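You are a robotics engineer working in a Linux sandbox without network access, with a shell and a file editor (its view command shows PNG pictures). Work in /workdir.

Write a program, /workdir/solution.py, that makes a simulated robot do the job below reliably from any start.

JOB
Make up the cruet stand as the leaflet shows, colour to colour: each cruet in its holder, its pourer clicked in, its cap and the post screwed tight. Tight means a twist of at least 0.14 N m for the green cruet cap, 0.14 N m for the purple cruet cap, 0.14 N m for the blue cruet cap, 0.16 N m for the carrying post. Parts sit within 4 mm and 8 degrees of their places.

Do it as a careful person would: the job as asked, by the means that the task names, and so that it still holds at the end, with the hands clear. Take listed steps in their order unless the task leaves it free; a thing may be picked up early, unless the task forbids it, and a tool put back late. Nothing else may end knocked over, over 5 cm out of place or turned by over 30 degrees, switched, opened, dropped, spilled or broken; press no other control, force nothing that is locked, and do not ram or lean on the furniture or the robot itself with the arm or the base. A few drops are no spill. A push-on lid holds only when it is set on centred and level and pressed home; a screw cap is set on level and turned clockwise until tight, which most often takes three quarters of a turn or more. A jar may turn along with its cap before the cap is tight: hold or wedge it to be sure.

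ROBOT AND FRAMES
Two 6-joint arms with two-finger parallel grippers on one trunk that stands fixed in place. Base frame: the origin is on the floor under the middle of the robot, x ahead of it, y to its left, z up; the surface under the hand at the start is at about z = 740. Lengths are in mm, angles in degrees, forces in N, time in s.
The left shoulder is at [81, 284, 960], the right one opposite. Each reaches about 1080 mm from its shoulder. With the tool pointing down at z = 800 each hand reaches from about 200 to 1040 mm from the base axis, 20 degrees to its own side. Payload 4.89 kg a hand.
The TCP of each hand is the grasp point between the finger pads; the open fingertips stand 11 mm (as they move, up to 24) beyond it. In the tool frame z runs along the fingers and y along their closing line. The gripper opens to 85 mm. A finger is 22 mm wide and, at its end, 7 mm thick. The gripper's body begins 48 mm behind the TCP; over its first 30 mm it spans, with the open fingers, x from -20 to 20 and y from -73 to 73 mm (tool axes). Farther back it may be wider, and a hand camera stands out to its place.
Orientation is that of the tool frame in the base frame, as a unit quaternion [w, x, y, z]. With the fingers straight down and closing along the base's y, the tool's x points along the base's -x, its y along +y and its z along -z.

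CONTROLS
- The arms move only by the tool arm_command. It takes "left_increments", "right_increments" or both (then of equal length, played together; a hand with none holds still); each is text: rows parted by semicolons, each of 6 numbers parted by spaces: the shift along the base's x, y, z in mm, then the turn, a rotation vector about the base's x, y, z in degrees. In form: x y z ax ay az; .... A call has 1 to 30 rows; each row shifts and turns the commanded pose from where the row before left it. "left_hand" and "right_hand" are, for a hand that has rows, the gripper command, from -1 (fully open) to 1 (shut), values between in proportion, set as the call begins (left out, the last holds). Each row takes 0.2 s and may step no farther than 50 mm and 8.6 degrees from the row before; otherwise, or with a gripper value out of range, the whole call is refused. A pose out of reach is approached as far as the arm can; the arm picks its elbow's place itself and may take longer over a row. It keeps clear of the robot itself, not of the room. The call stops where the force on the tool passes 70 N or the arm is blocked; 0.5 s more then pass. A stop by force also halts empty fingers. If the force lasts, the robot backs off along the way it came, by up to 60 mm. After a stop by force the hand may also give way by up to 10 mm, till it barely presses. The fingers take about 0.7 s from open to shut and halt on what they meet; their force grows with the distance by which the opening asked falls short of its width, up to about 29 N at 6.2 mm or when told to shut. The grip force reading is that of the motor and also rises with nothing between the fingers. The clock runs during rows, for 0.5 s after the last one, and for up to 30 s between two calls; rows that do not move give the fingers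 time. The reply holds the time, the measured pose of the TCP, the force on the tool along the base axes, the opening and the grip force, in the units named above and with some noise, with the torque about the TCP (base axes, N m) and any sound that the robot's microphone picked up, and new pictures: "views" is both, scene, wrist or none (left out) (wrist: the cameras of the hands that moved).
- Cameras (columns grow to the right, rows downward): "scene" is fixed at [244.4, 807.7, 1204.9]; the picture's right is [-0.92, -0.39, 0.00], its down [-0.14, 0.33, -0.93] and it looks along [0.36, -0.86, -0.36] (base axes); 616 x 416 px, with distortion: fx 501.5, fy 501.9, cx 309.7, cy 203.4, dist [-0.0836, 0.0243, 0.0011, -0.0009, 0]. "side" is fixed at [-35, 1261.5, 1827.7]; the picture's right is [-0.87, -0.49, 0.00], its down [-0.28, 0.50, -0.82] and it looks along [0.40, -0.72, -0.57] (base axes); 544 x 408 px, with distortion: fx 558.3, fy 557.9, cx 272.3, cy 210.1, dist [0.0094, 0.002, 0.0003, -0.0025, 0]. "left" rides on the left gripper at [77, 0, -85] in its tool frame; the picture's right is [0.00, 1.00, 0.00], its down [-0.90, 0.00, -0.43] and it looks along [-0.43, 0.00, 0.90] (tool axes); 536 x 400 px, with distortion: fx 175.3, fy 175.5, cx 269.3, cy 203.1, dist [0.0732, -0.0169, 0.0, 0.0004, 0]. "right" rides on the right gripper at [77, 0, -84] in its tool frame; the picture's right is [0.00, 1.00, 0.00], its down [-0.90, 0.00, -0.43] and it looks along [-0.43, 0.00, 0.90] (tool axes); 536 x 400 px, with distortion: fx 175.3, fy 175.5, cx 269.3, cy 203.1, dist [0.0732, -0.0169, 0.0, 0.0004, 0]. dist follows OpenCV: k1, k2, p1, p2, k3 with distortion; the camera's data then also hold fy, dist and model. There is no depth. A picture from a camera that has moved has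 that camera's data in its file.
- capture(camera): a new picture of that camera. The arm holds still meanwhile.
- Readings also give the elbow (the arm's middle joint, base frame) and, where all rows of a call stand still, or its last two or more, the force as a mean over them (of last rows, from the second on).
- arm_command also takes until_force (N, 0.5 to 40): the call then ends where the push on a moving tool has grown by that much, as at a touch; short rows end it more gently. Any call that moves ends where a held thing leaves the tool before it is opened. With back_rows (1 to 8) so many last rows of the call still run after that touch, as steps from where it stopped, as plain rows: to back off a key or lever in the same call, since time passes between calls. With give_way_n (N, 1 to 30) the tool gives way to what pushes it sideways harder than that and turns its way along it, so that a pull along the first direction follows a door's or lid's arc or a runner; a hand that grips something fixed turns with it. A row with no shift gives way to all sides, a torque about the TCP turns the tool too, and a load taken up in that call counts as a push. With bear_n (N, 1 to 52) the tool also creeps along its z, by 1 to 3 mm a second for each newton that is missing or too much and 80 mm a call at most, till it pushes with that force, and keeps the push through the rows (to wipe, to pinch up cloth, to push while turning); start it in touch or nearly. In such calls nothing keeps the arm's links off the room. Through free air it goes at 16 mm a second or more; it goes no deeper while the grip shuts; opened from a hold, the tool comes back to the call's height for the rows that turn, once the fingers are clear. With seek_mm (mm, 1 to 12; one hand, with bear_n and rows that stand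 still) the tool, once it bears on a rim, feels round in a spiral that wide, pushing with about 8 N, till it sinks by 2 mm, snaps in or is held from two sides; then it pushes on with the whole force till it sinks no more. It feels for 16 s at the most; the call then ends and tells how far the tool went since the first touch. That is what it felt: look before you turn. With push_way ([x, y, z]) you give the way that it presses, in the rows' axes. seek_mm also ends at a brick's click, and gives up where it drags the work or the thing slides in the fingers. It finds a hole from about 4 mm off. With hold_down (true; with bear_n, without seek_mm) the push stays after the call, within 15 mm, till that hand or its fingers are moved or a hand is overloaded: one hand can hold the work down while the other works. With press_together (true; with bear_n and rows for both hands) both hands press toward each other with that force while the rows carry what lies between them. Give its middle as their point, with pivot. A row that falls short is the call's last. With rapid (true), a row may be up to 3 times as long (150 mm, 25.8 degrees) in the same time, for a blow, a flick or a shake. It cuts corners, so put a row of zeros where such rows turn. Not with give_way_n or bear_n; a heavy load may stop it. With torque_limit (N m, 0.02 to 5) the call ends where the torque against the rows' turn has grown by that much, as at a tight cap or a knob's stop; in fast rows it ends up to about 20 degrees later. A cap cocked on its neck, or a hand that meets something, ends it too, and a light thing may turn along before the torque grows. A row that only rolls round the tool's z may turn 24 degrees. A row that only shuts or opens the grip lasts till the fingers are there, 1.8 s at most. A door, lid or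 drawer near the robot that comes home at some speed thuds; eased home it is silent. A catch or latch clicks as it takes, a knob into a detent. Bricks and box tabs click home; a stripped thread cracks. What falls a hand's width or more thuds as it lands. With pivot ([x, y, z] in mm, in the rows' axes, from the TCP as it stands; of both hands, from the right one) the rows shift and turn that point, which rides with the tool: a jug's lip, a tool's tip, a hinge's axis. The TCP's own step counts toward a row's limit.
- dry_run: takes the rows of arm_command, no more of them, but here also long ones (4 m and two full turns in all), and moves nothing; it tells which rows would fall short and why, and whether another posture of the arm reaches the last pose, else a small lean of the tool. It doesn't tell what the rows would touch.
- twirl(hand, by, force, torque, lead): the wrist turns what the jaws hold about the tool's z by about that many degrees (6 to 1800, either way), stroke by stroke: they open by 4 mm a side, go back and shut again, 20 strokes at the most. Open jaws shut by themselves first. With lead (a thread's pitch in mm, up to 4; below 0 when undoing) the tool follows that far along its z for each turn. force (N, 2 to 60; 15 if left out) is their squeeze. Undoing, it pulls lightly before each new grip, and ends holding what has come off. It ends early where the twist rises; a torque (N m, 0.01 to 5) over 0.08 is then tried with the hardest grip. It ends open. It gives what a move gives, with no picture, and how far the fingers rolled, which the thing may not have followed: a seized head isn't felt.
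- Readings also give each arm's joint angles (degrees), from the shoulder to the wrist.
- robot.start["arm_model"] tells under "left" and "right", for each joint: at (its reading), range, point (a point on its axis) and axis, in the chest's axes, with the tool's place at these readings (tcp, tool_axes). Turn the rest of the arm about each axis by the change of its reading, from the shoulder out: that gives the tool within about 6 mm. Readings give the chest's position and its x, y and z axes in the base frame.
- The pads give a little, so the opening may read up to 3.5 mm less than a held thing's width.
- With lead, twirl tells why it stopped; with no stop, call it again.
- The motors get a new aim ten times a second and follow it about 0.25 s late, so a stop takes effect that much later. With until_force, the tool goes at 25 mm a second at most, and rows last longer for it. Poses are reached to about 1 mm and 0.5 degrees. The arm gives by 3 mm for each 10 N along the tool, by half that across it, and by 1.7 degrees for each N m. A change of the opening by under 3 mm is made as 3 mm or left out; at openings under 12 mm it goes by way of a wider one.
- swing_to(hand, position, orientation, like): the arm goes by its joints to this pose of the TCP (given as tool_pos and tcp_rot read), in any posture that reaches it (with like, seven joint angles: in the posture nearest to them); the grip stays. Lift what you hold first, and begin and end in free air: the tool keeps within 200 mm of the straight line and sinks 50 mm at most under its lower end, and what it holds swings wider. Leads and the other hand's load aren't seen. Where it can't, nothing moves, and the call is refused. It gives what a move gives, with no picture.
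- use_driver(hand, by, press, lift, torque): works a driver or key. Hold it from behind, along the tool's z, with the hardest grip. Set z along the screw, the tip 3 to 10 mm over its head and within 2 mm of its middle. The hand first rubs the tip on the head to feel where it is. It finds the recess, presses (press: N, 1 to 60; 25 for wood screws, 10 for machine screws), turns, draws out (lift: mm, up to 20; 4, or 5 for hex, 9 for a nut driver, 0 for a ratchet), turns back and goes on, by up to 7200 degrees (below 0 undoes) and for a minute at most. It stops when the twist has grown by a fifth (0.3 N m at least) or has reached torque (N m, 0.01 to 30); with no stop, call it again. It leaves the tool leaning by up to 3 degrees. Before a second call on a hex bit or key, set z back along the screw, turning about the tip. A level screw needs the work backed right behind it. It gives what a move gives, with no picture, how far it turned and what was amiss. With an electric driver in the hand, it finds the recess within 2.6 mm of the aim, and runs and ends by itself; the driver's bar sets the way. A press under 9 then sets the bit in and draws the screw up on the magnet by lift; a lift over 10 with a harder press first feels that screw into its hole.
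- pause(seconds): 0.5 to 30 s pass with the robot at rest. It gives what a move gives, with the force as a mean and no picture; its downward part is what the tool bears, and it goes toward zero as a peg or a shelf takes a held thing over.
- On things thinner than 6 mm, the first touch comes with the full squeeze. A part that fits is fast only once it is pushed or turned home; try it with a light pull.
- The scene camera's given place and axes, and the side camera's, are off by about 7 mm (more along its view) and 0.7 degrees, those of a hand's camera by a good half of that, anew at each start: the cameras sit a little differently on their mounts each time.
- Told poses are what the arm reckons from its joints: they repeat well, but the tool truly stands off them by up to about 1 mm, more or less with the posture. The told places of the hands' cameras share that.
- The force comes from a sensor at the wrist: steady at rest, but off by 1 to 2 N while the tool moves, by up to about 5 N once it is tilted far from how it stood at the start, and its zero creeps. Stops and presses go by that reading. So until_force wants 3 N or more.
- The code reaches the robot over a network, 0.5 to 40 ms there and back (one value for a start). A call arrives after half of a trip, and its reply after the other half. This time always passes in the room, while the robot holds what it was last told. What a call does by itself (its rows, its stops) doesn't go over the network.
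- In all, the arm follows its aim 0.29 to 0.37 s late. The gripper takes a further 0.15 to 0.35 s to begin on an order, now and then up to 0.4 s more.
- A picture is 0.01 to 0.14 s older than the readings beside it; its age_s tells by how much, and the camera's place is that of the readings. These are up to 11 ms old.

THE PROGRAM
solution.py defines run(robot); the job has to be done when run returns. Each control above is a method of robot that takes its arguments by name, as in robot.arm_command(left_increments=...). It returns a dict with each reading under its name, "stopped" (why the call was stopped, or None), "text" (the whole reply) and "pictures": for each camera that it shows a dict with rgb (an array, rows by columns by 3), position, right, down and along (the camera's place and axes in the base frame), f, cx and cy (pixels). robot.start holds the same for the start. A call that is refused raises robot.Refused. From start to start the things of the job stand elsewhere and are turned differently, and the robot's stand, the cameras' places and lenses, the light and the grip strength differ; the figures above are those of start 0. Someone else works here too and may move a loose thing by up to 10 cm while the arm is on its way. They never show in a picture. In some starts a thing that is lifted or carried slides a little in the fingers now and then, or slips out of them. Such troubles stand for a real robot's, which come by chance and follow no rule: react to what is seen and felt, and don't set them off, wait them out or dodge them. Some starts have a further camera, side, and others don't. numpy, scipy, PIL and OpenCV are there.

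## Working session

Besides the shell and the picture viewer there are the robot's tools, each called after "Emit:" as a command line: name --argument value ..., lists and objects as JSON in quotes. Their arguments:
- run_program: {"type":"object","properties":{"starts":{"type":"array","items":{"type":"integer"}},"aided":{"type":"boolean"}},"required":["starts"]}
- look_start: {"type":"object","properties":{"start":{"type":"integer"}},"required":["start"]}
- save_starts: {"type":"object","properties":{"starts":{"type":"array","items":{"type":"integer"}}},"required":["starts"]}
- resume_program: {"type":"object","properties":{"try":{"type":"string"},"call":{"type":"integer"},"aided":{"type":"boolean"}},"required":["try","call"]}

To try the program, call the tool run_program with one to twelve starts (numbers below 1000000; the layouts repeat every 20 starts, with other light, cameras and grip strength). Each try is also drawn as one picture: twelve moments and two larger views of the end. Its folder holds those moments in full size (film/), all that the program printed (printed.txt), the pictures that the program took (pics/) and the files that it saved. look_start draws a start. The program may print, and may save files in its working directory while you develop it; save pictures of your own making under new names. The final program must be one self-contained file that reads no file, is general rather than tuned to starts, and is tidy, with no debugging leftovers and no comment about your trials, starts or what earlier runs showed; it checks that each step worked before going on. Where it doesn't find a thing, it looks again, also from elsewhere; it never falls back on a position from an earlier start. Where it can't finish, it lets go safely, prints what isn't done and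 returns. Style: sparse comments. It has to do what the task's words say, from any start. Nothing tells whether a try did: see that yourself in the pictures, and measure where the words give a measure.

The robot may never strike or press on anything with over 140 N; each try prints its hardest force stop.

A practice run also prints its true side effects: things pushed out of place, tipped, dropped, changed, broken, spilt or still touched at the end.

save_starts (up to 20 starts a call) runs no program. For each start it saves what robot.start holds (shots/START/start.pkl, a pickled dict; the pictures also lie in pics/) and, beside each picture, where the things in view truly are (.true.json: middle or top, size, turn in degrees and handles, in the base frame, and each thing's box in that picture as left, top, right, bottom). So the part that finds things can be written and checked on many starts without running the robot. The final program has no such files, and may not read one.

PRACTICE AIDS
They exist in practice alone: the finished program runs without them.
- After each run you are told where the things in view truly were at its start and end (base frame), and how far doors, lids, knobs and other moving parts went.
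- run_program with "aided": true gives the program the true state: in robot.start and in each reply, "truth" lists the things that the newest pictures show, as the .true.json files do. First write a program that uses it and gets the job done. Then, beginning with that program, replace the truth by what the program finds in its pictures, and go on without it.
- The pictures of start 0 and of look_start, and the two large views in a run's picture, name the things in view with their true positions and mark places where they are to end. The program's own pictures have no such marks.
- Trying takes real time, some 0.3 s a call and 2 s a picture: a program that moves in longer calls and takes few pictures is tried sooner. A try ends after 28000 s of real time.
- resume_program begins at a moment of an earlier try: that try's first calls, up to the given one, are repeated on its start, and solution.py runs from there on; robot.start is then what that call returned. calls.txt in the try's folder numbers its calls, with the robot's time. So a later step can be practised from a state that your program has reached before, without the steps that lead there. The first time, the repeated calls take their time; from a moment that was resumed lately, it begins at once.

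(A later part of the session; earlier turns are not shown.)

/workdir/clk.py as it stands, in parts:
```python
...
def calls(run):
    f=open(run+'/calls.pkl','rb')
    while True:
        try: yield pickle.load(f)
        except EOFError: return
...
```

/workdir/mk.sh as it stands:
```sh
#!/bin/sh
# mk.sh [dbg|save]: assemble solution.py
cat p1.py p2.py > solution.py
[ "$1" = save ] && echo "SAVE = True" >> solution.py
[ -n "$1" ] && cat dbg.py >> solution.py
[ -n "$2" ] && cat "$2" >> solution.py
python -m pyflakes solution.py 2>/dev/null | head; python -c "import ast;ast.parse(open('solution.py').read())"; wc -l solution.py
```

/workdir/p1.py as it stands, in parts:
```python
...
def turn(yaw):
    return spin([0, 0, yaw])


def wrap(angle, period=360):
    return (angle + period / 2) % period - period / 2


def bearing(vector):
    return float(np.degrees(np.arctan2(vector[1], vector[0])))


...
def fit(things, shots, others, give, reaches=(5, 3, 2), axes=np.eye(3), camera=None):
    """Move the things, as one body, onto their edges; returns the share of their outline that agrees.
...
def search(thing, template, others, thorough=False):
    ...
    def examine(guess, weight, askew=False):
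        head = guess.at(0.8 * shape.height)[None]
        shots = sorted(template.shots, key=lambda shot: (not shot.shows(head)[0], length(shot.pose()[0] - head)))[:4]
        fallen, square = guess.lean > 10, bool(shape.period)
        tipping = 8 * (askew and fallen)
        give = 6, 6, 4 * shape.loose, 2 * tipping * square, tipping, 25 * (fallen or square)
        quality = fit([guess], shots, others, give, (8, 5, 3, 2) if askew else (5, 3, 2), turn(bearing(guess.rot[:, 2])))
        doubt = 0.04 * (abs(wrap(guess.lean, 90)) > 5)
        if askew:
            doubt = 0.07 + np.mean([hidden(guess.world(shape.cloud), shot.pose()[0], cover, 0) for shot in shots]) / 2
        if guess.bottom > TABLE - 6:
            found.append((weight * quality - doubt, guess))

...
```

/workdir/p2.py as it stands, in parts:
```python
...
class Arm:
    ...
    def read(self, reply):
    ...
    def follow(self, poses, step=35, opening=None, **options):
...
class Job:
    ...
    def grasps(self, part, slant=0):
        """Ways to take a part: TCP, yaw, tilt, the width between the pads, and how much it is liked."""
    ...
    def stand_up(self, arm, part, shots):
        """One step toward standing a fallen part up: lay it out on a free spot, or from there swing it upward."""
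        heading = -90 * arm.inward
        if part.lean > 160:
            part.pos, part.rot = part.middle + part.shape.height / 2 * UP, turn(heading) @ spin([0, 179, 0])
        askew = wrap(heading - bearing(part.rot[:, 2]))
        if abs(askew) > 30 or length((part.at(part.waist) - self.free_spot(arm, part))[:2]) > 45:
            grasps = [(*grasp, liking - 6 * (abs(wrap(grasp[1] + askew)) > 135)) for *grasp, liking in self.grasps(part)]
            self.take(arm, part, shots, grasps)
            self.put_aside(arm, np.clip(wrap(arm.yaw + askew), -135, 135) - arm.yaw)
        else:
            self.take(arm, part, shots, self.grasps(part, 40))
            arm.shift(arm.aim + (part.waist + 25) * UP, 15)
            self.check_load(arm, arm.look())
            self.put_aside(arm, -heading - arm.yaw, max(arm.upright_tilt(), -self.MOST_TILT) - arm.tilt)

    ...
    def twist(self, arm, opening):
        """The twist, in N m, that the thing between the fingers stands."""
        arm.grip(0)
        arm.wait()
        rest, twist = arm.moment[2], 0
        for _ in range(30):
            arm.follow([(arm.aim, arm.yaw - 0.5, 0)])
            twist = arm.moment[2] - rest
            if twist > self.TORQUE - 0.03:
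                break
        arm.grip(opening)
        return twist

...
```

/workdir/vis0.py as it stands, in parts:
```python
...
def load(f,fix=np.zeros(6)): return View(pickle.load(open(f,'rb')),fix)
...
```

```bash
cd /workdir && awk '/MOUNT blue cap/{f=1} /MOUNT green cap/{f=0} f' runs/021_start276/log.txt | grep -vE "fit " | cut -c1-170 | head -80
```

```text
 624.6 MOUNT blue cap call 383
 634.8     search blue cap [111, 112] q 0.61 err [ 0.5 -0.  -0.9] tilt 0/0 cpu 0.2
 634.8     mouth blue cap -0.39
 640.7   feel False at [ 819.  -206.3  782.9] from goal [ 0.5 -0.3 -0.2] F [0.1 0.3 0.6]
 642.9       fit-held blue cap [115] q 0.46 moved [-0.1 -0.2 -0.6] rot [0. 0. 0.] err [ 0.6 -0.2 -0.2] tilt 0/0
 642.9   took blue cap right yaw -30 tilt 0 w 33.5 load [ 0.3 -0.2 39.7] call 396
 644.4 DROP blue cap at row 8 of 22
 647.9    TRUTH blue cruet cap [761.0, -143.0, 905.0] -> [865.0, -102.0, 757.0] 90
 647.9     heard: thud
 650.6 TROUBLE the blue cap left the fingers call 401
 674.5     search blue cap [116, 117, 118, 119] q 0.75 err [ 0.6  0.3 -0.5] tilt 89/90 cpu 0.4
 674.5     mouth blue cap -0.46
 695.1     search blue cap [120, 121, 122, 123] q 0.78 err [-0.2 -0.2  0.4] tilt 89/90 cpu 0.4
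 695.1     mouth blue cap -0.64
 702.2   feel True at [882.9 -94.3 796.6] from goal [ 0.1  1.9 26.1] F [ 0.3  0.1 -0.2]
 702.2 TROUBLE the fingers met something at the blue cap call 427
 721.9     search blue cap [125, 126, 127, 128] q 0.78 err [-0.1 -0.1  0.4] tilt 89/90 cpu 0.5
 721.9     mouth blue cap -0.79
 729.4   feel True at [883.7 -87.8 788.2] from goal [ 0.7  1.3 17.7] F [ 0.  -0.5  0. ]
 729.4 TROUBLE the fingers met something at the blue cap call 441
 750.1     search blue cap [130, 131, 132, 133] q 0.77 err [-0.1 -0.2  0.4] tilt 89/90 cpu 0.5
 750.1     mouth blue cap -0.65
 758.0   feel True at [ 883.1 -103.1  780.6] from goal [ 0.3  0.1 10.1] F [ 0.2  0.3 -0.3]
 758.0 TROUBLE the fingers met something at the blue cap call 456
 778.8     search blue cap [135, 136, 137, 138] q 0.75 err [-0.2 -0.2  0.3] tilt 89/90 cpu 0.4
 778.8     mouth blue cap -0.65
 786.9   feel False at [883.4 -95.6 771.2] from goal [0.6 0.6 0.8] F [-0.5  0.4  1. ]
 788.8       fit-held blue cap [141] q 0.50 moved [-0.5  0.3  0.7] rot [0. 0. 0.] err [ 0.1  0.4 -0. ] tilt 89/90
 788.8   took blue cap right yaw 90 tilt 0 w 32.8 load [22.5 -0.  13.3] call 474
 799.3   feel False at [ 479.9 -150.1  778.2] from goal [0.8 0.4 0.4] F [-0.3 -0.2  0.3]
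 801.0   feel True at [ 480.3 -150.1  770.8] from goal [ 1.2  0.4 61. ] F [ 0.2  0.6 -0.3]
 811.7     search blue cap [142, 143] q 0.74 err [ 0.1 -0.2  0.7] tilt 89/90 cpu 0.2
 811.7     mouth blue cap 0.00
 820.4   feel False at [ 480.  -158.4  766.6] from goal [ 0.1  0.3 -0.1] F [-1.8  0.7 -0.3]
 822.5       fit-held blue cap [146] q 0.52 moved [-0.3  0.3 -0.2] rot [0. 0. 0.] err [-0.2 -0.4  1.1] tilt 90/90
 822.5   took blue cap right yaw 89 tilt 40 w 32.8 load [-16.6   0.2  26.7] call 493
 824.2       fit-held blue cap [147] q 0.84 moved [-0.  -0.   0.4] rot [0. 0. 0.] err [-0.2 -0.3  0.2] tilt 90/90
 824.2       fit-held blue cap [147] q 0.83 moved [-0.   0.   0.4] rot [0. 0. 0.] err [-0.2 -0.2  0.2] tilt 90/90
 824.2       fit-held blue cap [147] q 0.82 moved [ 0.7  0.  -0.6] rot [-0.   0.9 -0. ] err [-0.3 -1.5  0.5] tilt 89/90
 832.6   feel False at [ 479.5 -140.3  778.2] from goal [ 0.2 -0.4  0.2] F [ 2.1 -0.6  1.1]
 834.2   feel True at [ 479.8 -140.   770.2] from goal [ 0.5 -0.1 60.2] F [ 1.2 -0.8  2.1]
 845.8     search blue cap [148, 149] q 0.87 err [-0.2 -0.7 -0.4] tilt 0/0 cpu 0.2
 845.8     mouth blue cap -0.19
 851.4   feel False at [ 480.9 -151.   779.9] from goal [ 1.1 -0.3  0.3] F [ 0.3 -0.1  0.4]
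 853.6       fit-held blue cap [152] q 0.82 moved [-0.1 -0.6 -0.2] rot [0. 0. 0.] err [ 0.  -0.6 -0.2] tilt 0/0
 853.6   took blue cap right yaw 0 tilt 0 w 32.8 load [ 0.9 -0.2 40.3] call 515
 859.2       fit-held blue cap [153] q 0.48 moved [-0.   0.  -0.2] rot [0. 0. 0.] err [-0.3 -0.8 -0.2] tilt 0/0
 859.2       fit-held blue cap [153] q 0.40 moved [ 0.   0.  -0.2] rot [0. 0. 0.] err [-0.3 -0.8 -0.1] tilt 0/0
 859.2       fit-held blue cap [153] q 0.44 moved [ 0.3  0.  -1.4] rot [-0.   0.7 -0. ] err [-0.5 -0.9  1. ] tilt 0/0
 859.2   aim [632.9   0.3 899.9] yaw 0 tilt 0 load err [-0.3 -0.3 -0.5] tilt 0/0 base err [-0.   0.1 -0.6] tilt 0/0
 865.4   feel True at [633.1   0.8 900.2] from goal [ 0.9  1.  16.3] F [ 0.  -0.1  1.2]
 896.0   twirl [632.5   0.2 897.4] yaw 0 (360.0, False)
 934.3     stopped: the twist at the wrist rose to the torque asked for
 934.3   twirl [632.    1.2 895.4] yaw -0 (311.0, True)
 948.2   twist 0.46 [632.2   0.7 895.5]
```

```bash
cd /workdir && grep -h "twist [0-9]" runs/01[4-9]_*/log.txt runs/021_*/log.txt | awk '{print $3}' | sort -n | uniq -c | tr '\n' ';'; echo; grep -h heard runs/01[4-9]_*/log.txt runs/021_*/log.txt | awk '{$1="";print}' | sort | uniq -c; python -m pyflakes p1.py 2>&1 | head; awk 'length>120{print FILENAME": "FNR": "length}' p1.py p2.py; cat runs/021_start276/printed.txt | tail -30
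```

```text
     18 0.20;     17 0.21;     18 0.22;     22 0.23;     16 0.24;     23 0.25;      9 0.26;     10 0.27;      7 0.28;      2 0.29;      6 0.30;      4 0.31;      2 0.32;      5 0.33;      2 0.34;      5 0.35;      1 0.36;      2 0.37;      2 0.38;      5 0.39;      3 0.40;      1 0.42;      6 0.43;      3 0.44;      4 0.45;      5 0.46;      2 0.47;      1 0.49;      1 0.50;      1 0.51;
    151  heard: snap
     29  heard: thud
      3  heard: thud, thud
python3.13: No module named pyflakes
p1.py: 485: 121
p2.py: 551: 121
the green cruet slid down in the fingers
the green cruet slid down in the fingers
the purple cruet left the fingers
the blue pourer left the fingers
the blue cap left the fingers
the fingers met something at the blue cap
the fingers met something at the blue cap
the fingers met something at the blue cap
the green cap left the fingers
the post left the fingers
The cruet stand is made up.
```

```bash
cd /workdir && grep -h "clicked at" runs/01[68]_*/log.txt runs/021_*/log.txt | awk '{print $4}' | sort -n | uniq -c | tr '\n' ';'; echo; grep -h -B3 "twist 0\.[4-9]" runs/01[68]_*/log.txt runs/021_*/log.txt | cut -c1-120 | head -40
```

```text
      4 1;     11 2;      1 3;      1 15;      5 16;      4 17;      5 18;      1 19;      3 20;      6 21;      5 22;     11 23;      5 24;      7 25;      4 26;      4 27;      6 28;      4 29;      4 30;      3 31;      2 32;
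 483.6   twirl [704.9  66.7 896.4] yaw 0 (360.0, False)
 523.9     stopped: the twist at the wrist rose to the torque asked for
 523.9   twirl [704.5  67.2 894.7] yaw -1 (315.0, True)
 537.0   twist 0.47 [704.9  67.3 894.8]
--
1074.0   twirl [640.4  -5.3 896.8] yaw -0 (360.0, False)
1112.6     stopped: the twist at the wrist rose to the torque asked for
1112.6   twirl [639.1  -5.8 895.5] yaw -0 (311.0, True)
1125.6   twist 0.44 [639.9  -5.6 895.6]
--
 612.0   twirl [579.9  44.2 896.2] yaw 0 (360.0, False)
 651.3     stopped: the twist at the wrist rose to the torque asked for
 651.3   twirl [580.3  43.8 894.1] yaw -1 (315.0, True)
 663.3   twist 0.42 [580.4  44.  894.3]
--
 753.6   twirl [620.4 -29.8 898.4] yaw -0 (360.0, False)
 793.3     stopped: the twist at the wrist rose to the torque asked for
 793.3   twirl [619.4 -29.4 896.5] yaw -0 (311.0, True)
 808.0   twist 0.45 [619.4 -29.6 896.6]
--
 461.1   twirl [656.6 -61.8 896.5] yaw 0 (360.0, False)
 499.7     stopped: the twist at the wrist rose to the torque asked for
 499.7   twirl [656.6 -61.9 894.4] yaw -0 (312.0, True)
 511.7   twist 0.46 [656.9 -61.7 894.5]
--
 700.1   twirl [ 570.8 -113.6  896.2] yaw -0 (360.0, False)
 738.6     stopped: the twist at the wrist rose to the torque asked for
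 738.6   twirl [ 571.  -112.9  893.7] yaw -1 (312.0, True)
 751.9   twist 0.43 [ 570.8 -113.1  893.7]
--
 465.8   twirl [640.5   1.8 896.6] yaw 0 (360.0, False)
 505.1     stopped: the twist at the wrist rose to the torque asked for
 505.1   twirl [640.7   2.7 894.1] yaw -1 (312.0, True)
 518.0   twist 0.47 [640.6   2.6 894.4]
--
 700.5   twirl [552.3 -48.2 897.5] yaw 0 (360.0, False)
 738.2     stopped: the twist at the wrist rose to the torque asked for
 738.2   twirl [552.5 -46.6 895.3] yaw 1 (312.0, True)
 748.0   twist 0.46 [552.4 -46.8 895.3]
--
```

```bash
cd /workdir && cat > t33.py <<'E'
import pickle,sys,glob,numpy as np
for d in sys.argv[1:]:
    f=open(d+'/calls.pkl','rb'); C=[]
    try:
        while True: C.append(pickle.load(f))
    except EOFError: pass
    i=0
    while i<len(C):
        n,k,a,r,aims=C[i]
        if k=='twirl' and r.get('stopped') and 'twist' in r['stopped']:
            side=a['hand']; seq=[]
            j=i+1
            while j<len(C) and C[j][1]=='arm_command':
                seq.append(C[j][3][side+'_moment'][2])
                if j>i+1 and side+'_hand' in C[j][2]: break
                j+=1
            print(d[-8:],a['lead'],' '.join('%.2f'%s for s in seq))
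        i+=1
E
python t33.py runs/018_start20* runs/018_start21[0-4]
```

```text
start202 3 -0.01 0.00 0.00 0.02 0.03 0.03 0.03 0.03 0.11 0.12 0.15 0.21 0.01
start202 3 0.01 0.01 0.00 0.01 0.01 0.01 0.00 0.01 0.02 0.02 0.07 0.05 0.19 0.22 0.02
start202 3 0.00 0.00 0.02 0.03 0.02 0.06 0.10 0.09 0.21 0.01
start202 1.3 -0.02 -0.02 0.22 -0.03
start204 3 -0.01 0.00 -0.04 0.00 0.00 -0.02 0.02 0.01 0.00 0.05 0.01 0.04 0.05 0.23 0.00
start204 3 0.01 0.01 0.04 0.03 0.04 0.03 0.03 0.01 0.03 0.06 0.05 0.10 0.40 0.00
start204 3 -0.01 0.00 0.00 -0.04 -0.01 -0.01 0.06 0.03 0.12 0.09 0.14 0.11 0.32 0.02
start204 1.3 0.00 0.00 0.23 -0.01
start208 3 0.02 0.01 0.02 0.02 0.03 0.03 0.03 0.03 0.08 0.09 0.09 0.10 0.34 0.01
start208 3 -0.01 0.01 0.03 0.02 0.01 0.03 0.01 0.03 0.05 0.05 0.06 0.05 0.06 0.22 0.03
start208 3 0.02 0.02 0.05 0.05 0.05 0.07 0.09 0.07 0.11 0.22 0.01
start208 1.3 0.01 0.01 0.29 -0.01
start209 3 0.02 0.02 0.06 0.06 0.07 0.06 0.05 0.09 0.08 0.08 0.15 0.35 0.03
start209 3 0.02 0.02 0.06 0.05 0.03 0.10 0.11 0.10 0.13 0.27 0.03
start209 3 0.02 0.03 0.06 0.05 0.05 0.04 0.06 0.07 0.01 0.10 0.12 0.23 0.03
start209 1.3 0.01 0.00 0.25 0.00
start210 3 0.01 0.01 0.00 -0.01 0.01 0.03 0.02 0.00 0.02 0.02 0.07 0.08 0.07 0.21 0.00
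start210 3 0.02 0.02 -0.01 0.06 0.03 0.03 0.04 0.01 0.06 0.10 0.41 0.02
start210 3 0.01 0.01 0.06 0.06 0.05 0.05 0.07 0.06 0.06 0.08 0.17 0.47 0.01
start210 1.3 0.01 0.00 0.24 -0.01
start211 3 0.01 0.01 0.01 0.02 0.13 0.10 0.11 0.11 0.24 0.01
start211 3 0.02 0.02 0.05 0.02 0.08 0.10 0.12 0.11 0.21 0.41 0.02
start211 3 0.03 0.02 0.03 0.04 0.05 0.04 0.03 0.09 0.09 0.12 0.26 0.03
start211 1.3 0.02 0.02 0.25 0.01
start213 3 0.02 0.02 0.03 0.02 0.01 0.03 0.04 0.04 0.06 0.08 0.15 0.27 0.01
start213 3 0.02 0.02 0.04 0.05 0.04 0.03 0.05 0.05 0.06 0.06 0.07 0.09 0.25 -0.01
start213 3 0.03 0.04 0.03 0.05 0.06 0.07 0.05 0.06 0.21 0.39 0.04
start213 1.3 -0.03 -0.01 0.22 -0.01
start214 3 0.00 0.01 0.00 0.03 0.02 0.02 0.01 0.03 0.08 0.17 0.39 0.02
start214 3 0.02 0.02 0.03 0.05 0.03 0.03 0.04 0.02 0.07 0.19 0.32 0.01
start214 3 0.02 0.02 0.03 0.04 0.03 0.02 0.04 0.06 0.07 0.08 0.14 0.24 0.02
start214 1.3 0.00 0.00 0.21 -0.01
```

```bash
cd /workdir && cp p1.py p1_021.py && cp p2.py p2_021.py && python - <<'E'
s=open('p1.py').read()
old="""        quality = fit([guess], shots, others, give, (8, 5, 3, 2) if askew else (5, 3, 2), turn(bearing(guess.rot[:, 2])))
"""
new="""        reaches = (8, 5, 3, 2) if askew else (5, 3, 2)
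        quality = fit([guess], shots, others, give, reaches, turn(bearing(guess.rot[:, 2])))
"""
assert old in s; s=s.replace(old,new)
open('p1.py','w').write(s)
s=open('p2.py').read()
old="""            grasps = [(*grasp, liking - 6 * (abs(wrap(grasp[1] + askew)) > 135)) for *grasp, liking in self.grasps(part)]
"""
new="""            grasps = [(pos, yaw, tilt, width, liking - 6 * (abs(wrap(yaw + askew)) > 135))
                      for pos, yaw, tilt, width, liking in self.grasps(part)]
"""
assert old in s; s=s.replace(old,new)
old="""        for _ in range(30):
            arm.follow([(arm.aim, arm.yaw - 0.5, 0)])
"""
new="""        for _ in range(50):
            arm.follow([(arm.aim, arm.yaw - 0.3, 0)])
"""
assert old in s; s=s.replace(old,new)
open('p2.py','w').write(s)
E
./mk.sh && python - <<'E'
import ast,collections
src=open('/workdir/solution.py').read(); t=ast.parse(src)
loads=collections.Counter(); 
for n in ast.walk(t):
    if isinstance(n,ast.Name) and isinstance(n.ctx,ast.Load): loads[n.id]+=1
    if isinstance(n,ast.Attribute) and isinstance(n.ctx,ast.Load): loads[n.attr]+=1
for n in ast.walk(t):
    if isinstance(n,(ast.FunctionDef,ast.ClassDef)) and not loads[n.name] and not n.name.startswith('__'): print('unused def',n.name)
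    if isinstance(n,ast.Attribute) and isinstance(n.ctx,ast.Store) and not loads[n.attr]: print('unused attr',n.attr)
    if isinstance(n,ast.alias) and not loads[n.asname or n.name]: print('unused import',n.name)
    if isinstance(n,ast.FunctionDef):
        l={m.id for m in ast.walk(n) if isinstance(m,ast.Name) and isinstance(m.ctx,ast.Load)}
        for m in ast.walk(n):
            if isinstance(m,ast.Name) and isinstance(m.ctx,ast.Store) and m.id not in l and m.id!='_': print('unused local',n.name,m.id)
        for a in n.args.args:
            if a.arg not in l: print('unused arg',n.name,a.arg)
for n in t.body:
    if isinstance(n,ast.Assign):
        for m in ast.walk(n.targets[0]):
            if isinstance(m,ast.Name) and not loads[m.id]: print('unused global',m.id)
print(max(map(len,src.splitlines())))
E
grep -nE "truth|pickle|open\(|aided|start [0-9]" solution.py
```

```text
1264 solution.py
unused def run
unused arg grasps self
unused arg sight_load self
120
```

Emit:
run_program --starts '[300,301,302,303,304,305,306,307,308,309,310,311]'

```text
start 300: the program ran to its end; ended at 1002 s after 440 calls; force stops 0; side effects: none; picture: runs/022_start300/film.png
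truly, at the start (base frame, mm): cruet stand middle [647.0, 73.0, 758.0], turned -96.0 degrees; light soy cruet middle [569.0, 269.0, 800.0], turned -81.0 degrees; dark soy cruet middle [553.0, 368.0, 800.0], turned -81.0 degrees; vinegar cruet middle [668.0, 286.0, 800.0], turned -81.0 degrees; green pourer middle [555.0, -97.0, 758.0], turned 90.0 degrees; green cruet cap middle [650.0, -165.0, 764.0], turned 90.0 degrees; purple pourer middle [555.0, -165.0, 758.0], turned 90.0 degrees; purple cruet cap middle [650.0, -233.0, 764.0], turned 90.0 degrees; blue pourer middle [559.0, -314.0, 751.0], turned 126.0 degrees; blue cruet cap middle [650.0, -97.0, 764.0], turned 90.0 degrees; carrying post middle [655.0, 390.0, 839.0], turned 99.0 degrees; cream tray middle [610.0, 327.0, 752.0], turned -81.0 degrees; orange tray middle [605.0, -165.0, 747.0], turned -90.0 degrees
truly, at the end (base frame, mm): cruet stand middle [648.0, 73.0, 758.0], turned -96.0 degrees; light soy cruet middle [624.0, 126.0, 812.0], turned -69.0 degrees; dark soy cruet middle [613.0, 26.0, 812.0], turned -129.0 degrees; vinegar cruet middle [705.0, 66.0, 812.0], turned -99.0 degrees; green pourer middle [624.0, 126.0, 875.0], turned 118.0 degrees; green cruet cap middle [624.0, 126.0, 874.0], turned 88.0 degrees; purple pourer middle [613.0, 26.0, 875.0], turned 56.0 degrees; purple cruet cap middle [613.0, 26.0, 874.0], turned 88.0 degrees; blue pourer middle [705.0, 66.0, 875.0], turned 67.0 degrees; blue cruet cap middle [705.0, 66.0, 874.0], turned 87.0 degrees; carrying post middle [648.0, 73.0, 851.0], turned 107.0 degrees; cream tray middle [610.0, 327.0, 752.0], turned -81.0 degrees; orange tray middle [605.0, -165.0, 747.0], turned -90.0 degrees
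The cruet stand is made up.

start 301: the program ran to its end; ended at 1038 s after 476 calls; force stops 0; side effects: none; picture: runs/022_start301/film.png
truly, at the start (base frame, mm): cruet stand middle [619.0, -10.0, 758.0], turned -90.0 degrees; light soy cruet middle [606.0, 230.0, 800.0], turned -108.0 degrees; dark soy cruet middle [636.0, 325.0, 800.0], turned -108.0 degrees; vinegar cruet middle [701.0, 200.0, 800.0], turned -108.0 degrees; green pourer middle [605.0, -197.0, 758.0], turned 90.0 degrees; green cruet cap middle [700.0, -265.0, 764.0], turned 90.0 degrees; purple pourer middle [605.0, -265.0, 758.0], turned 90.0 degrees; purple cruet cap middle [700.0, -333.0, 764.0], turned 90.0 degrees; blue pourer middle [563.0, -286.0, 755.0], turned -70.0 degrees; blue cruet cap middle [700.0, -197.0, 764.0], turned 90.0 degrees; carrying post middle [738.0, 298.0, 839.0], turned 72.0 degrees; cream tray middle [669.0, 263.0, 752.0], turned -108.0 degrees; orange tray middle [655.0, -265.0, 747.0], turned -90.0 degrees
truly, at the end (base frame, mm): cruet stand middle [619.0, -10.0, 758.0], turned -90.0 degrees; light soy cruet middle [590.0, 40.0, 812.0], turned -62.0 degrees; dark soy cruet middle [590.0, -60.0, 812.0], turned -122.0 degrees; vinegar cruet middle [677.0, -10.0, 812.0], turned -92.0 degrees; green pourer middle [590.0, 40.0, 875.0], turned 99.0 degrees; green cruet cap middle [590.0, 40.0, 874.0], turned 118.0 degrees; purple pourer middle [590.0, -60.0, 875.0], turned 59.0 degrees; purple cruet cap middle [590.0, -60.0, 874.0], turned 87.0 degrees; blue pourer middle [677.0, -10.0, 875.0], turned -81.0 degrees; blue cruet cap middle [677.0, -10.0, 874.0], turned 88.0 degrees; carrying post middle [619.0, -10.0,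 851.0], turned 80.0 degrees; orange tray middle [655.0, -265.0, 747.0], turned -90.0 degrees; cream tray middle [669.0, 263.0, 752.0], turned -108.0 degrees
The cruet stand is made up.

start 302: the program ran to its end; ended at 994 s after 433 calls; force stops 0; side effects: none; picture: runs/022_start302/film.png
truly, at the start (base frame, mm): cruet stand middle [606.0, -52.0, 758.0], turned 84.0 degrees; light soy cruet middle [605.0, 135.0, 800.0], turned -90.0 degrees; dark soy cruet middle [605.0, 235.0, 800.0], turned -90.0 degrees; vinegar cruet middle [705.0, 135.0, 800.0], turned -90.0 degrees; green pourer middle [610.0, -243.0, 758.0], turned 94.0 degrees; green cruet cap middle [709.0, -305.0, 764.0], turned 94.0 degrees; purple pourer middle [615.0, -311.0, 758.0], turned 94.0 degrees; purple cruet cap middle [714.0, -372.0, 764.0], turned 94.0 degrees; blue pourer middle [578.0, -347.0, 755.0], turned -56.0 degrees; blue cruet cap middle [705.0, -237.0, 764.0], turned 94.0 degrees; carrying post middle [710.0, 240.0, 839.0], turned 90.0 degrees; orange tray middle [664.0, -307.0, 747.0], turned -86.0 degrees; cream tray middle [655.0, 185.0, 752.0], turned -90.0 degrees
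truly, at the end (base frame, mm): cruet stand middle [607.0, -52.0, 758.0], turned 84.0 degrees; light soy cruet middle [630.0, -105.0, 812.0], turned -69.0 degrees; dark soy cruet middle [641.0, -4.0, 812.0], turned -127.0 degrees; vinegar cruet middle [549.0, -46.0, 812.0], turned -99.0 degrees; green pourer middle [630.0, -105.0, 875.0], turned 122.0 degrees; green cruet cap middle [630.0, -105.0, 874.0], turned 121.0 degrees; purple pourer middle [641.0, -4.0, 875.0], turned 62.0 degrees; purple cruet cap middle [641.0, -4.0, 874.0], turned 101.0 degrees; blue pourer middle [549.0, -46.0, 875.0], turned 76.0 degrees; blue cruet cap middle [549.0, -46.0, 874.0], turned 99.0 degrees; carrying post middle [607.0, -52.0, 851.0], turned 96.0 degrees; orange tray middle [664.0, -307.0, 747.0], turned -86.0 degrees; cream tray middle [655.0, 185.0, 752.0], turned -90.0 degrees
The cruet stand is made up.

start 303: the program ran to its end; ended at 941 s after 439 calls; force stops 0; side effects: none; picture: runs/022_start303/film.png
truly, at the start (base frame, mm): cruet stand middle [602.0, -11.0, 758.0], turned -99.0 degrees; light soy cruet middle [557.0, 188.0, 800.0], turned -87.0 degrees; dark soy cruet middle [553.0, 288.0, 800.0], turned -87.0 degrees; vinegar cruet middle [657.0, 193.0, 800.0], turned -87.0 degrees; green pourer middle [559.0, -188.0, 758.0], turned 87.0 degrees; green cruet cap middle [650.0, -261.0, 764.0], turned 87.0 degrees; purple pourer middle [555.0, -256.0, 758.0], turned 87.0 degrees; purple cruet cap middle [646.0, -329.0, 764.0], turned 87.0 degrees; blue pourer middle [541.0, -349.0, 755.0], turned -30.0 degrees; blue cruet cap middle [654.0, -194.0, 764.0], turned 87.0 degrees; carrying post middle [657.0, 298.0, 839.0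], turned 93.0 degrees; orange tray middle [605.0, -259.0, 747.0], turned -93.0 degrees; cream tray middle [605.0, 240.0, 752.0], turned -87.0 degrees
truly, at the end (base frame, mm): cruet stand middle [602.0, -11.0, 758.0], turned -99.0 degrees; light soy cruet middle [581.0, 43.0, 812.0], turned -72.0 degrees; dark soy cruet middle [566.0, -56.0, 812.0], turned -132.0 degrees; vinegar cruet middle [659.0, -20.0, 812.0], turned -102.0 degrees; green pourer middle [581.0, 43.0, 875.0], turned 85.0 degrees; green cruet cap middle [581.0, 43.0, 874.0], turned 74.0 degrees; purple pourer middle [566.0, -56.0, 875.0], turned 47.0 degrees; purple cruet cap middle [566.0, -56.0, 874.0], turned 84.0 degrees; blue pourer middle [659.0, -20.0, 875.0], turned 99.0 degrees; blue cruet cap middle [659.0, -20.0, 874.0], turned 84.0 degrees; carrying post middle [602.0, -11.0, 851.0], turned 97.0 degrees; orange tray middle [605.0, -259.0, 747.0], turned -93.0 degrees; cream tray middle [605.0, 240.0, 752.0], turned -87.0 degrees
The cruet stand is made up.

start 304: the program ran to its end; ended at 1031 s after 465 calls; force stops 0; side effects: none; picture: runs/022_start304/film.png
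truly, at the start (base frame, mm): cruet stand middle [783.0, -14.0, 758.0], turned -101.0 degrees; light soy cruet middle [720.0, 186.0, 800.0], turned -91.0 degrees; dark soy cruet middle [723.0, 286.0, 800.0], turned -91.0 degrees; vinegar cruet middle [820.0, 184.0, 800.0], turned -91.0 degrees; green pourer middle [717.0, -189.0, 758.0], turned 88.0 degrees; green cruet cap middle [810.0, -260.0, 764.0], turned 88.0 degrees; purple pourer middle [715.0, -257.0, 758.0], turned 88.0 degrees; purple cruet cap middle [808.0, -328.0, 764.0], turned 88.0 degrees; blue pourer middle [501.0, -296.0, 751.0], turned 158.0 degrees; blue cruet cap middle [812.0, -192.0, 764.0], turned 88.0 degrees; carrying post middle [828.0, 288.0, 839.0], turned 89.0 degrees; cream tray middle [771.0, 235.0, 752.0], turned -91.0 degrees
truly, at the end (base frame, mm): cruet stand middle [784.0, -14.0, 758.0], turned -101.0 degrees; light soy cruet middle [765.0, 41.0, 812.0], turned -73.0 degrees; dark soy cruet middle [746.0, -58.0, 812.0], turned -133.0 degrees; vinegar cruet middle [841.0, -24.0, 812.0], turned -103.0 degrees; green pourer middle [765.0, 41.0, 875.0], turned 97.0 degrees; green cruet cap middle [765.0, 41.0, 874.0], turned 55.0 degrees; purple pourer middle [746.0, -58.0, 875.0], turned 57.0 degrees; purple cruet cap middle [746.0, -58.0, 874.0], turned 85.0 degrees; blue pourer middle [841.0, -24.0, 875.0], turned 101.0 degrees; blue cruet cap middle [841.0, -24.0, 874.0], turned 86.0 degrees; carrying post middle [784.0, -14.0, 851.0], turned 95.0 degrees
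The cruet stand is made up.

start 305: the program ran to its end; ended at 978 s after 441 calls; force stops 0; side effects: none; picture: runs/022_start305/film.png
truly, at the start (base frame, mm): cruet stand middle [732.0, -33.0, 758.0], turned -91.0 degrees; light soy cruet middle [734.0, 211.0, 800.0], turned -96.0 degrees; dark soy cruet middle [743.0, 310.0, 800.0], turned -96.0 degrees; vinegar cruet middle [833.0, 201.0, 800.0], turned -96.0 degrees; green pourer middle [705.0, -197.0, 758.0], turned 90.0 degrees; green cruet cap middle [800.0, -265.0, 764.0], turned 90.0 degrees; purple pourer middle [705.0, -265.0, 758.0], turned 90.0 degrees; purple cruet cap middle [800.0, -333.0, 764.0], turned 90.0 degrees; blue pourer middle [697.0, -342.0, 755.0], turned 119.0 degrees; blue cruet cap middle [800.0, -197.0, 764.0], turned 90.0 degrees; carrying post middle [848.0, 305.0, 839.0], turned 84.0 degrees
truly, at the end (base frame, mm): cruet stand middle [733.0, -33.0, 758.0], turned -91.0 degrees; light soy cruet middle [705.0, 18.0, 812.0], turned -64.0 degrees; dark soy cruet middle [702.0, -82.0, 812.0], turned -124.0 degrees; vinegar cruet middle [790.0, -34.0, 812.0], turned -94.0 degrees; green pourer middle [705.0, 18.0, 875.0], turned 117.0 degrees; green cruet cap middle [705.0, 18.0, 874.0], turned 57.0 degrees; purple pourer middle [702.0, -82.0, 875.0], turned 58.0 degrees; purple cruet cap middle [702.0, -82.0, 874.0], turned 86.0 degrees; blue pourer middle [790.0, -34.0, 875.0], turned 98.0 degrees; blue cruet cap middle [790.0, -34.0, 874.0], turned 86.0 degrees; carrying post middle [733.0, -33.0, 851.0], turned 84.0 degrees
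The cruet stand is made up.

start 306: the program ran to its end; ended at 1016 s after 458 calls; force stops 0; side effects: none; picture: runs/022_start306/film.png
truly, at the start (base frame, mm): cruet stand middle [651.0, 19.0, 758.0], turned -91.0 degrees; light soy cruet middle [551.0, 254.0, 800.0], turned -94.0 degrees; dark soy cruet middle [559.0, 354.0, 800.0], turned -94.0 degrees; vinegar cruet middle [651.0, 246.0, 800.0], turned -94.0 degrees; green pourer middle [574.0, -153.0, 758.0], turned 93.0 degrees; green cruet cap middle [672.0, -217.0, 764.0], turned 93.0 degrees; purple pourer middle [577.0, -221.0, 758.0], turned 93.0 degrees; purple cruet cap middle [676.0, -285.0, 764.0], turned 93.0 degrees; blue pourer middle [548.0, -304.0, 755.0], turned 52.0 degrees; blue cruet cap middle [669.0, -149.0, 764.0], turned 93.0 degrees; carrying post middle [664.0, 350.0, 839.0], turned 86.0 degrees; cream tray middle [605.0, 300.0, 752.0], turned -94.0 degrees; orange tray middle [627.0, -219.0, 747.0], turned -87.0 degrees; leaflet middle [872.0, 75.0, 873.0], turned -90.0 degrees
truly, at the end (base frame, mm): cruet stand middle [651.0, 19.0, 758.0], turned -92.0 degrees; light soy cruet middle [623.0, 70.0, 812.0], turned -64.0 degrees; dark soy cruet middle [621.0, -31.0, 812.0], turned -124.0 degrees; vinegar cruet middle [709.0, 17.0, 812.0], turned -94.0 degrees; green pourer middle [623.0, 70.0, 875.0], turned 120.0 degrees; green cruet cap middle [623.0, 70.0, 874.0], turned 91.0 degrees; purple pourer middle [621.0, -31.0, 875.0], turned 55.0 degrees; purple cruet cap middle [621.0, -31.0, 874.0], turned 90.0 degrees; blue pourer middle [709.0, 17.0, 875.0], turned 102.0 degrees; blue cruet cap middle [709.0, 17.0, 874.0], turned 90.0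 degrees; carrying post middle [651.0, 19.0, 851.0], turned 93.0 degrees; cream tray middle [605.0, 300.0, 752.0], turned -94.0 degrees; orange tray middle [627.0, -219.0, 747.0], turned -87.0 degrees
The cruet stand is made up.

start 307: the program ran to its end; ended at 1021 s after 461 calls; force stops 0; side effects: none; picture: runs/022_start307/film.png
truly, at the start (base frame, mm): cruet stand middle [599.0, -62.0, 758.0], turned -89.0 degrees; light soy cruet middle [557.0, 143.0, 800.0], turned -89.0 degrees; dark soy cruet middle [556.0, 243.0, 800.0], turned -89.0 degrees; vinegar cruet middle [657.0, 144.0, 800.0], turned -89.0 degrees; green pourer middle [571.0, -233.0, 758.0], turned 85.0 degrees; green cruet cap middle [660.0, -308.0, 764.0], turned 85.0 degrees; purple pourer middle [566.0, -301.0, 758.0], turned 85.0 degrees; purple cruet cap middle [655.0, -376.0, 764.0], turned 85.0 degrees; blue pourer middle [465.0, -434.0, 751.0], turned -23.0 degrees; blue cruet cap middle [666.0, -241.0, 764.0], turned 85.0 degrees; carrying post middle [660.0, 249.0, 839.0], turned 91.0 degrees; cream tray middle [606.0, 193.0, 752.0], turned -89.0 degrees; orange tray middle [615.0, -305.0, 747.0], turned -95.0 degrees; leaflet middle [863.0, -98.0, 873.0], turned -87.0 degrees
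truly, at the end (base frame, mm): cruet stand middle [599.0, -62.0, 758.0], turned -89.0 degrees; light soy cruet middle [569.0, -12.0, 812.0], turned -62.0 degrees; dark soy cruet middle [571.0, -113.0, 812.0], turned -122.0 degrees; vinegar cruet middle [657.0, -61.0, 812.0], turned -92.0 degrees; green pourer middle [569.0, -12.0, 875.0], turned 112.0 degrees; green cruet cap middle [569.0, -12.0, 874.0], turned 82.0 degrees; purple pourer middle [571.0, -113.0, 875.0], turned 56.0 degrees; purple cruet cap middle [571.0, -113.0, 874.0], turned 83.0 degrees; blue pourer middle [657.0, -61.0, 875.0], turned 65.0 degrees; blue cruet cap middle [657.0, -61.0, 874.0], turned 81.0 degrees; carrying post middle [599.0, -62.0, 851.0], turned 96.0 degrees; orange tray middle [615.0, -305.0, 747.0], turned -95.0 degrees; cream tray middle [606.0, 193.0, 752.0], turned -89.0 degrees
Trouble: the green cruet slid down in the fingers.
The cruet stand is made up.

start 308: the program ran to its end; ended at 1053 s after 473 calls; force stops 0; side effects: none; picture: runs/022_start308/film.png
truly, at the start (base frame, mm): cruet stand middle [741.0, -61.0, 758.0], turned -102.0 degrees; light soy cruet middle [663.0, 148.0, 800.0], turned -95.0 degrees; dark soy cruet middle [671.0, 248.0, 800.0], turned -95.0 degrees; vinegar cruet middle [763.0, 140.0, 800.0], turned -95.0 degrees; green pourer middle [655.0, -247.0, 758.0], turned 90.0 degrees; green cruet cap middle [750.0, -315.0, 764.0], turned 90.0 degrees; purple pourer middle [655.0, -315.0, 758.0], turned 90.0 degrees; purple cruet cap middle [750.0, -383.0, 764.0], turned 90.0 degrees; blue pourer middle [668.0, -447.0, 751.0], turned -23.0 degrees; blue cruet cap middle [750.0, -247.0, 764.0], turned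 90.0 degrees; carrying post middle [776.0, 245.0, 839.0], turned 85.0 degrees; cream tray middle [717.0, 194.0, 752.0], turned -95.0 degrees; orange tray middle [705.0, -315.0, 747.0], turned -90.0 degrees
truly, at the end (base frame, mm): cruet stand middle [742.0, -61.0, 758.0], turned -102.0 degrees; light soy cruet middle [724.0, -6.0, 812.0], turned -75.0 degrees; dark soy cruet middle [703.0, -104.0, 812.0], turned -134.0 degrees; vinegar cruet middle [798.0, -73.0, 812.0], turned -105.0 degrees; green pourer middle [724.0, -6.0, 875.0], turned 87.0 degrees; green cruet cap middle [724.0, -6.0, 874.0], turned 87.0 degrees; purple pourer middle [703.0, -104.0, 875.0], turned 57.0 degrees; purple cruet cap middle [703.0, -104.0, 874.0], turned 87.0 degrees; blue cruet cap middle [798.0, -73.0, 874.0], turned 87.0 degrees; carrying post middle [742.0, -61.0, 851.0], turned 82.0 degrees; orange tray middle [705.0, -315.0, 747.0], turned -90.0 degrees
Trouble: the post left the fingers.
The cruet stand is made up.

start 309: the program ran to its end; ended at 1091 s after 506 calls; force stops 0; side effects: none; picture: runs/022_start309/film.png
truly, at the start (base frame, mm): cruet stand middle [642.0, -115.0, 758.0], turned -4.0 degrees; light soy cruet middle [672.0, 77.0, 800.0], turned -90.0 degrees; dark soy cruet middle [672.0, 177.0, 800.0], turned -90.0 degrees; vinegar cruet middle [772.0, 77.0, 800.0], turned -90.0 degrees; green pourer middle [655.0, -297.0, 758.0], turned 90.0 degrees; green cruet cap middle [750.0, -365.0, 764.0], turned 90.0 degrees; purple pourer middle [655.0, -365.0, 758.0], turned 90.0 degrees; purple cruet cap middle [750.0, -433.0, 764.0], turned 90.0 degrees; blue pourer middle [619.0, -447.0, 755.0], turned 126.0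 degrees; blue cruet cap middle [750.0, -297.0, 764.0], turned 90.0 degrees; carrying post middle [777.0, 182.0, 839.0], turned 90.0 degrees; orange tray middle [705.0, -365.0, 747.0], turned -90.0 degrees; cream tray middle [722.0, 127.0, 752.0], turned -90.0 degrees
truly, at the end (base frame, mm): cruet stand middle [642.0, -115.0, 758.0], turned -4.0 degrees; light soy cruet middle [590.0, -140.0, 812.0], turned -67.0 degrees; dark soy cruet middle [690.0, -147.0, 812.0], turned -127.0 degrees; vinegar cruet middle [647.0, -57.0, 812.0], turned -97.0 degrees; green pourer middle [590.0, -140.0, 875.0], turned 137.0 degrees; green cruet cap middle [590.0, -140.0, 874.0], turned 55.0 degrees; purple pourer middle [690.0, -147.0, 875.0], turned 58.0 degrees; purple cruet cap middle [690.0, -147.0, 874.0], turned 75.0 degrees; blue pourer middle [647.0, -57.0, 875.0], turned 140.0 degrees; blue cruet cap middle [647.0, -57.0, 874.0], turned 58.0 degrees; carrying post middle [642.0, -115.0, 851.0], turned 95.0 degrees; orange tray middle [710.0, -359.0, 747.0], turned -92.0 degrees
Trouble: the fingers met something at the blue pourer.
Trouble: the fingers met something at the blue pourer.
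Trouble: the fingers met something at the blue pourer.
The cruet stand is made up.

start 310: the program ran to its end; ended at 994 s after 435 calls; force stops 0; side effects: none; picture: runs/022_start310/film.png
truly, at the start (base frame, mm): cruet stand middle [702.0, -57.0, 758.0], turned -98.0 degrees; light soy cruet middle [655.0, 135.0, 800.0], turned -90.0 degrees; dark soy cruet middle [655.0, 235.0, 800.0], turned -90.0 degrees; vinegar cruet middle [755.0, 135.0, 800.0], turned -90.0 degrees; green pourer middle [668.0, -243.0, 758.0], turned 87.0 degrees; green cruet cap middle [759.0, -316.0, 764.0], turned 87.0 degrees; purple pourer middle [664.0, -311.0, 758.0], turned 87.0 degrees; purple cruet cap middle [755.0, -384.0, 764.0], turned 87.0 degrees; blue pourer middle [657.0, -392.0, 755.0], turned -170.0 degrees; blue cruet cap middle [763.0, -249.0, 764.0], turned 87.0 degrees; carrying post middle [760.0, 240.0, 839.0], turned 90.0 degrees; orange tray middle [714.0, -314.0, 747.0], turned -93.0 degrees; cream tray middle [705.0, 185.0, 752.0], turned -90.0 degrees
truly, at the end (base frame, mm): cruet stand middle [702.0, -57.0, 758.0], turned -98.0 degrees; light soy cruet middle [681.0, -4.0, 812.0], turned -71.0 degrees; dark soy cruet middle [666.0, -103.0, 812.0], turned -130.0 degrees; vinegar cruet middle [760.0, -66.0, 812.0], turned -101.0 degrees; green pourer middle [681.0, -4.0, 875.0], turned 113.0 degrees; green cruet cap middle [681.0, -4.0, 874.0], turned 53.0 degrees; purple pourer middle [666.0, -103.0, 875.0], turned 55.0 degrees; purple cruet cap middle [666.0, -103.0, 874.0], turned 85.0 degrees; blue pourer middle [760.0, -66.0, 875.0], turned 99.0 degrees; blue cruet cap middle [760.0, -66.0, 874.0], turned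 84.0 degrees; carrying post middle [702.0, -57.0, 851.0], turned 95.0 degrees; orange tray middle [714.0, -314.0, 747.0], turned -93.0 degrees
The cruet stand is made up.

start 311: the program ran to its end; ended at 1002 s after 437 calls; force stops 0; side effects: none; picture: runs/022_start311/film.png
truly, at the start (base frame, mm): cruet stand middle [679.0, -80.0, 758.0], turned -88.0 degrees; light soy cruet middle [614.0, 135.0, 800.0], turned -91.0 degrees; dark soy cruet middle [615.0, 235.0, 800.0], turned -91.0 degrees; vinegar cruet middle [714.0, 134.0, 800.0], turned -91.0 degrees; green pourer middle [605.0, -247.0, 758.0], turned 90.0 degrees; green cruet cap middle [700.0, -315.0, 764.0], turned 90.0 degrees; purple pourer middle [605.0, -315.0, 758.0], turned 90.0 degrees; purple cruet cap middle [700.0, -383.0, 764.0], turned 90.0 degrees; blue pourer middle [500.0, -362.0, 751.0], turned -47.0 degrees; blue cruet cap middle [700.0, -247.0, 764.0], turned 90.0 degrees; carrying post middle [720.0, 239.0, 839.0], turned 89.0 degrees; cream tray middle [664.0, 185.0, 752.0], turned -91.0 degrees; orange tray middle [655.0, -315.0, 747.0], turned -90.0 degrees; leaflet middle [929.0, -14.0, 873.0], turned -89.0 degrees
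truly, at the end (base frame, mm): cruet stand middle [679.0, -80.0, 758.0], turned -88.0 degrees; light soy cruet middle [648.0, -31.0, 812.0], turned -60.0 degrees; dark soy cruet middle [652.0, -131.0, 812.0], turned -120.0 degrees; vinegar cruet middle [737.0, -77.0, 812.0], turned -90.0 degrees; green pourer middle [648.0, -31.0, 875.0], turned 117.0 degrees; green cruet cap middle [648.0, -31.0, 874.0], turned 58.0 degrees; purple pourer middle [652.0, -131.0, 875.0], turned 57.0 degrees; purple cruet cap middle [652.0, -131.0, 874.0], turned 87.0 degrees; blue pourer middle [737.0, -77.0, 875.0], turned 66.0 degrees; blue cruet cap middle [737.0, -77.0, 874.0], turned 87.0 degrees; carrying post middle [679.0, -80.0, 851.0], turned 95.0 degrees; orange tray middle [655.0, -315.0, 747.0], turned -90.0 degrees; cream tray middle [664.0, 185.0, 752.0], turned -91.0 degrees
The cruet stand is made up.
```

View /workdir/runs/022_start308/film.png

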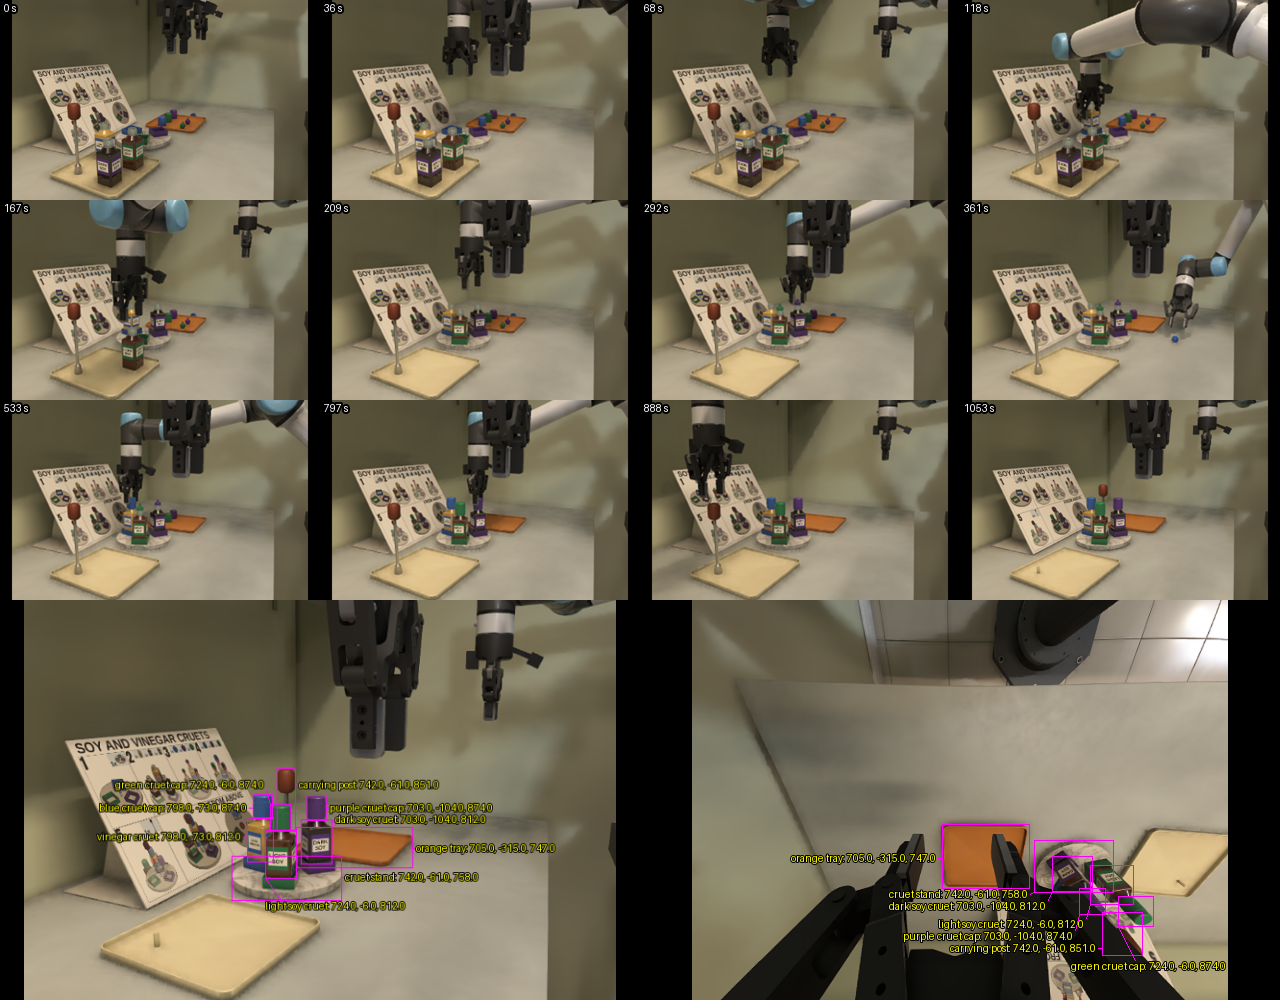

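```bash
cd /workdir && ls runs/022_start308 runs/022_start308/film && ls runs/022_start308/pics | wc -l && head -5 runs/022_start308/calls.txt && cat runs/022_start308/printed.txt && cmp solution.py runs/022_start308/solution.py && echo same
```

```text
runs/022_start308:
calls.txt
film
film.png
pics
printed.txt
solution.py

runs/022_start308/film:
00_0s.png
01_36s.png
02_68s.png
03_118s.png
04_167s.png
05_209s.png
06_292s.png
07_361s.png
08_533s.png
09_797s.png
10_888s.png
11_1053s.png
236
1 2.4 s arm_command
2 6.4 s arm_command
3 8.5 s arm_command
4 9.7 s arm_command
5 9.7 s capture
Trouble: the post left the fingers.
The cruet stand is made up.
same
```

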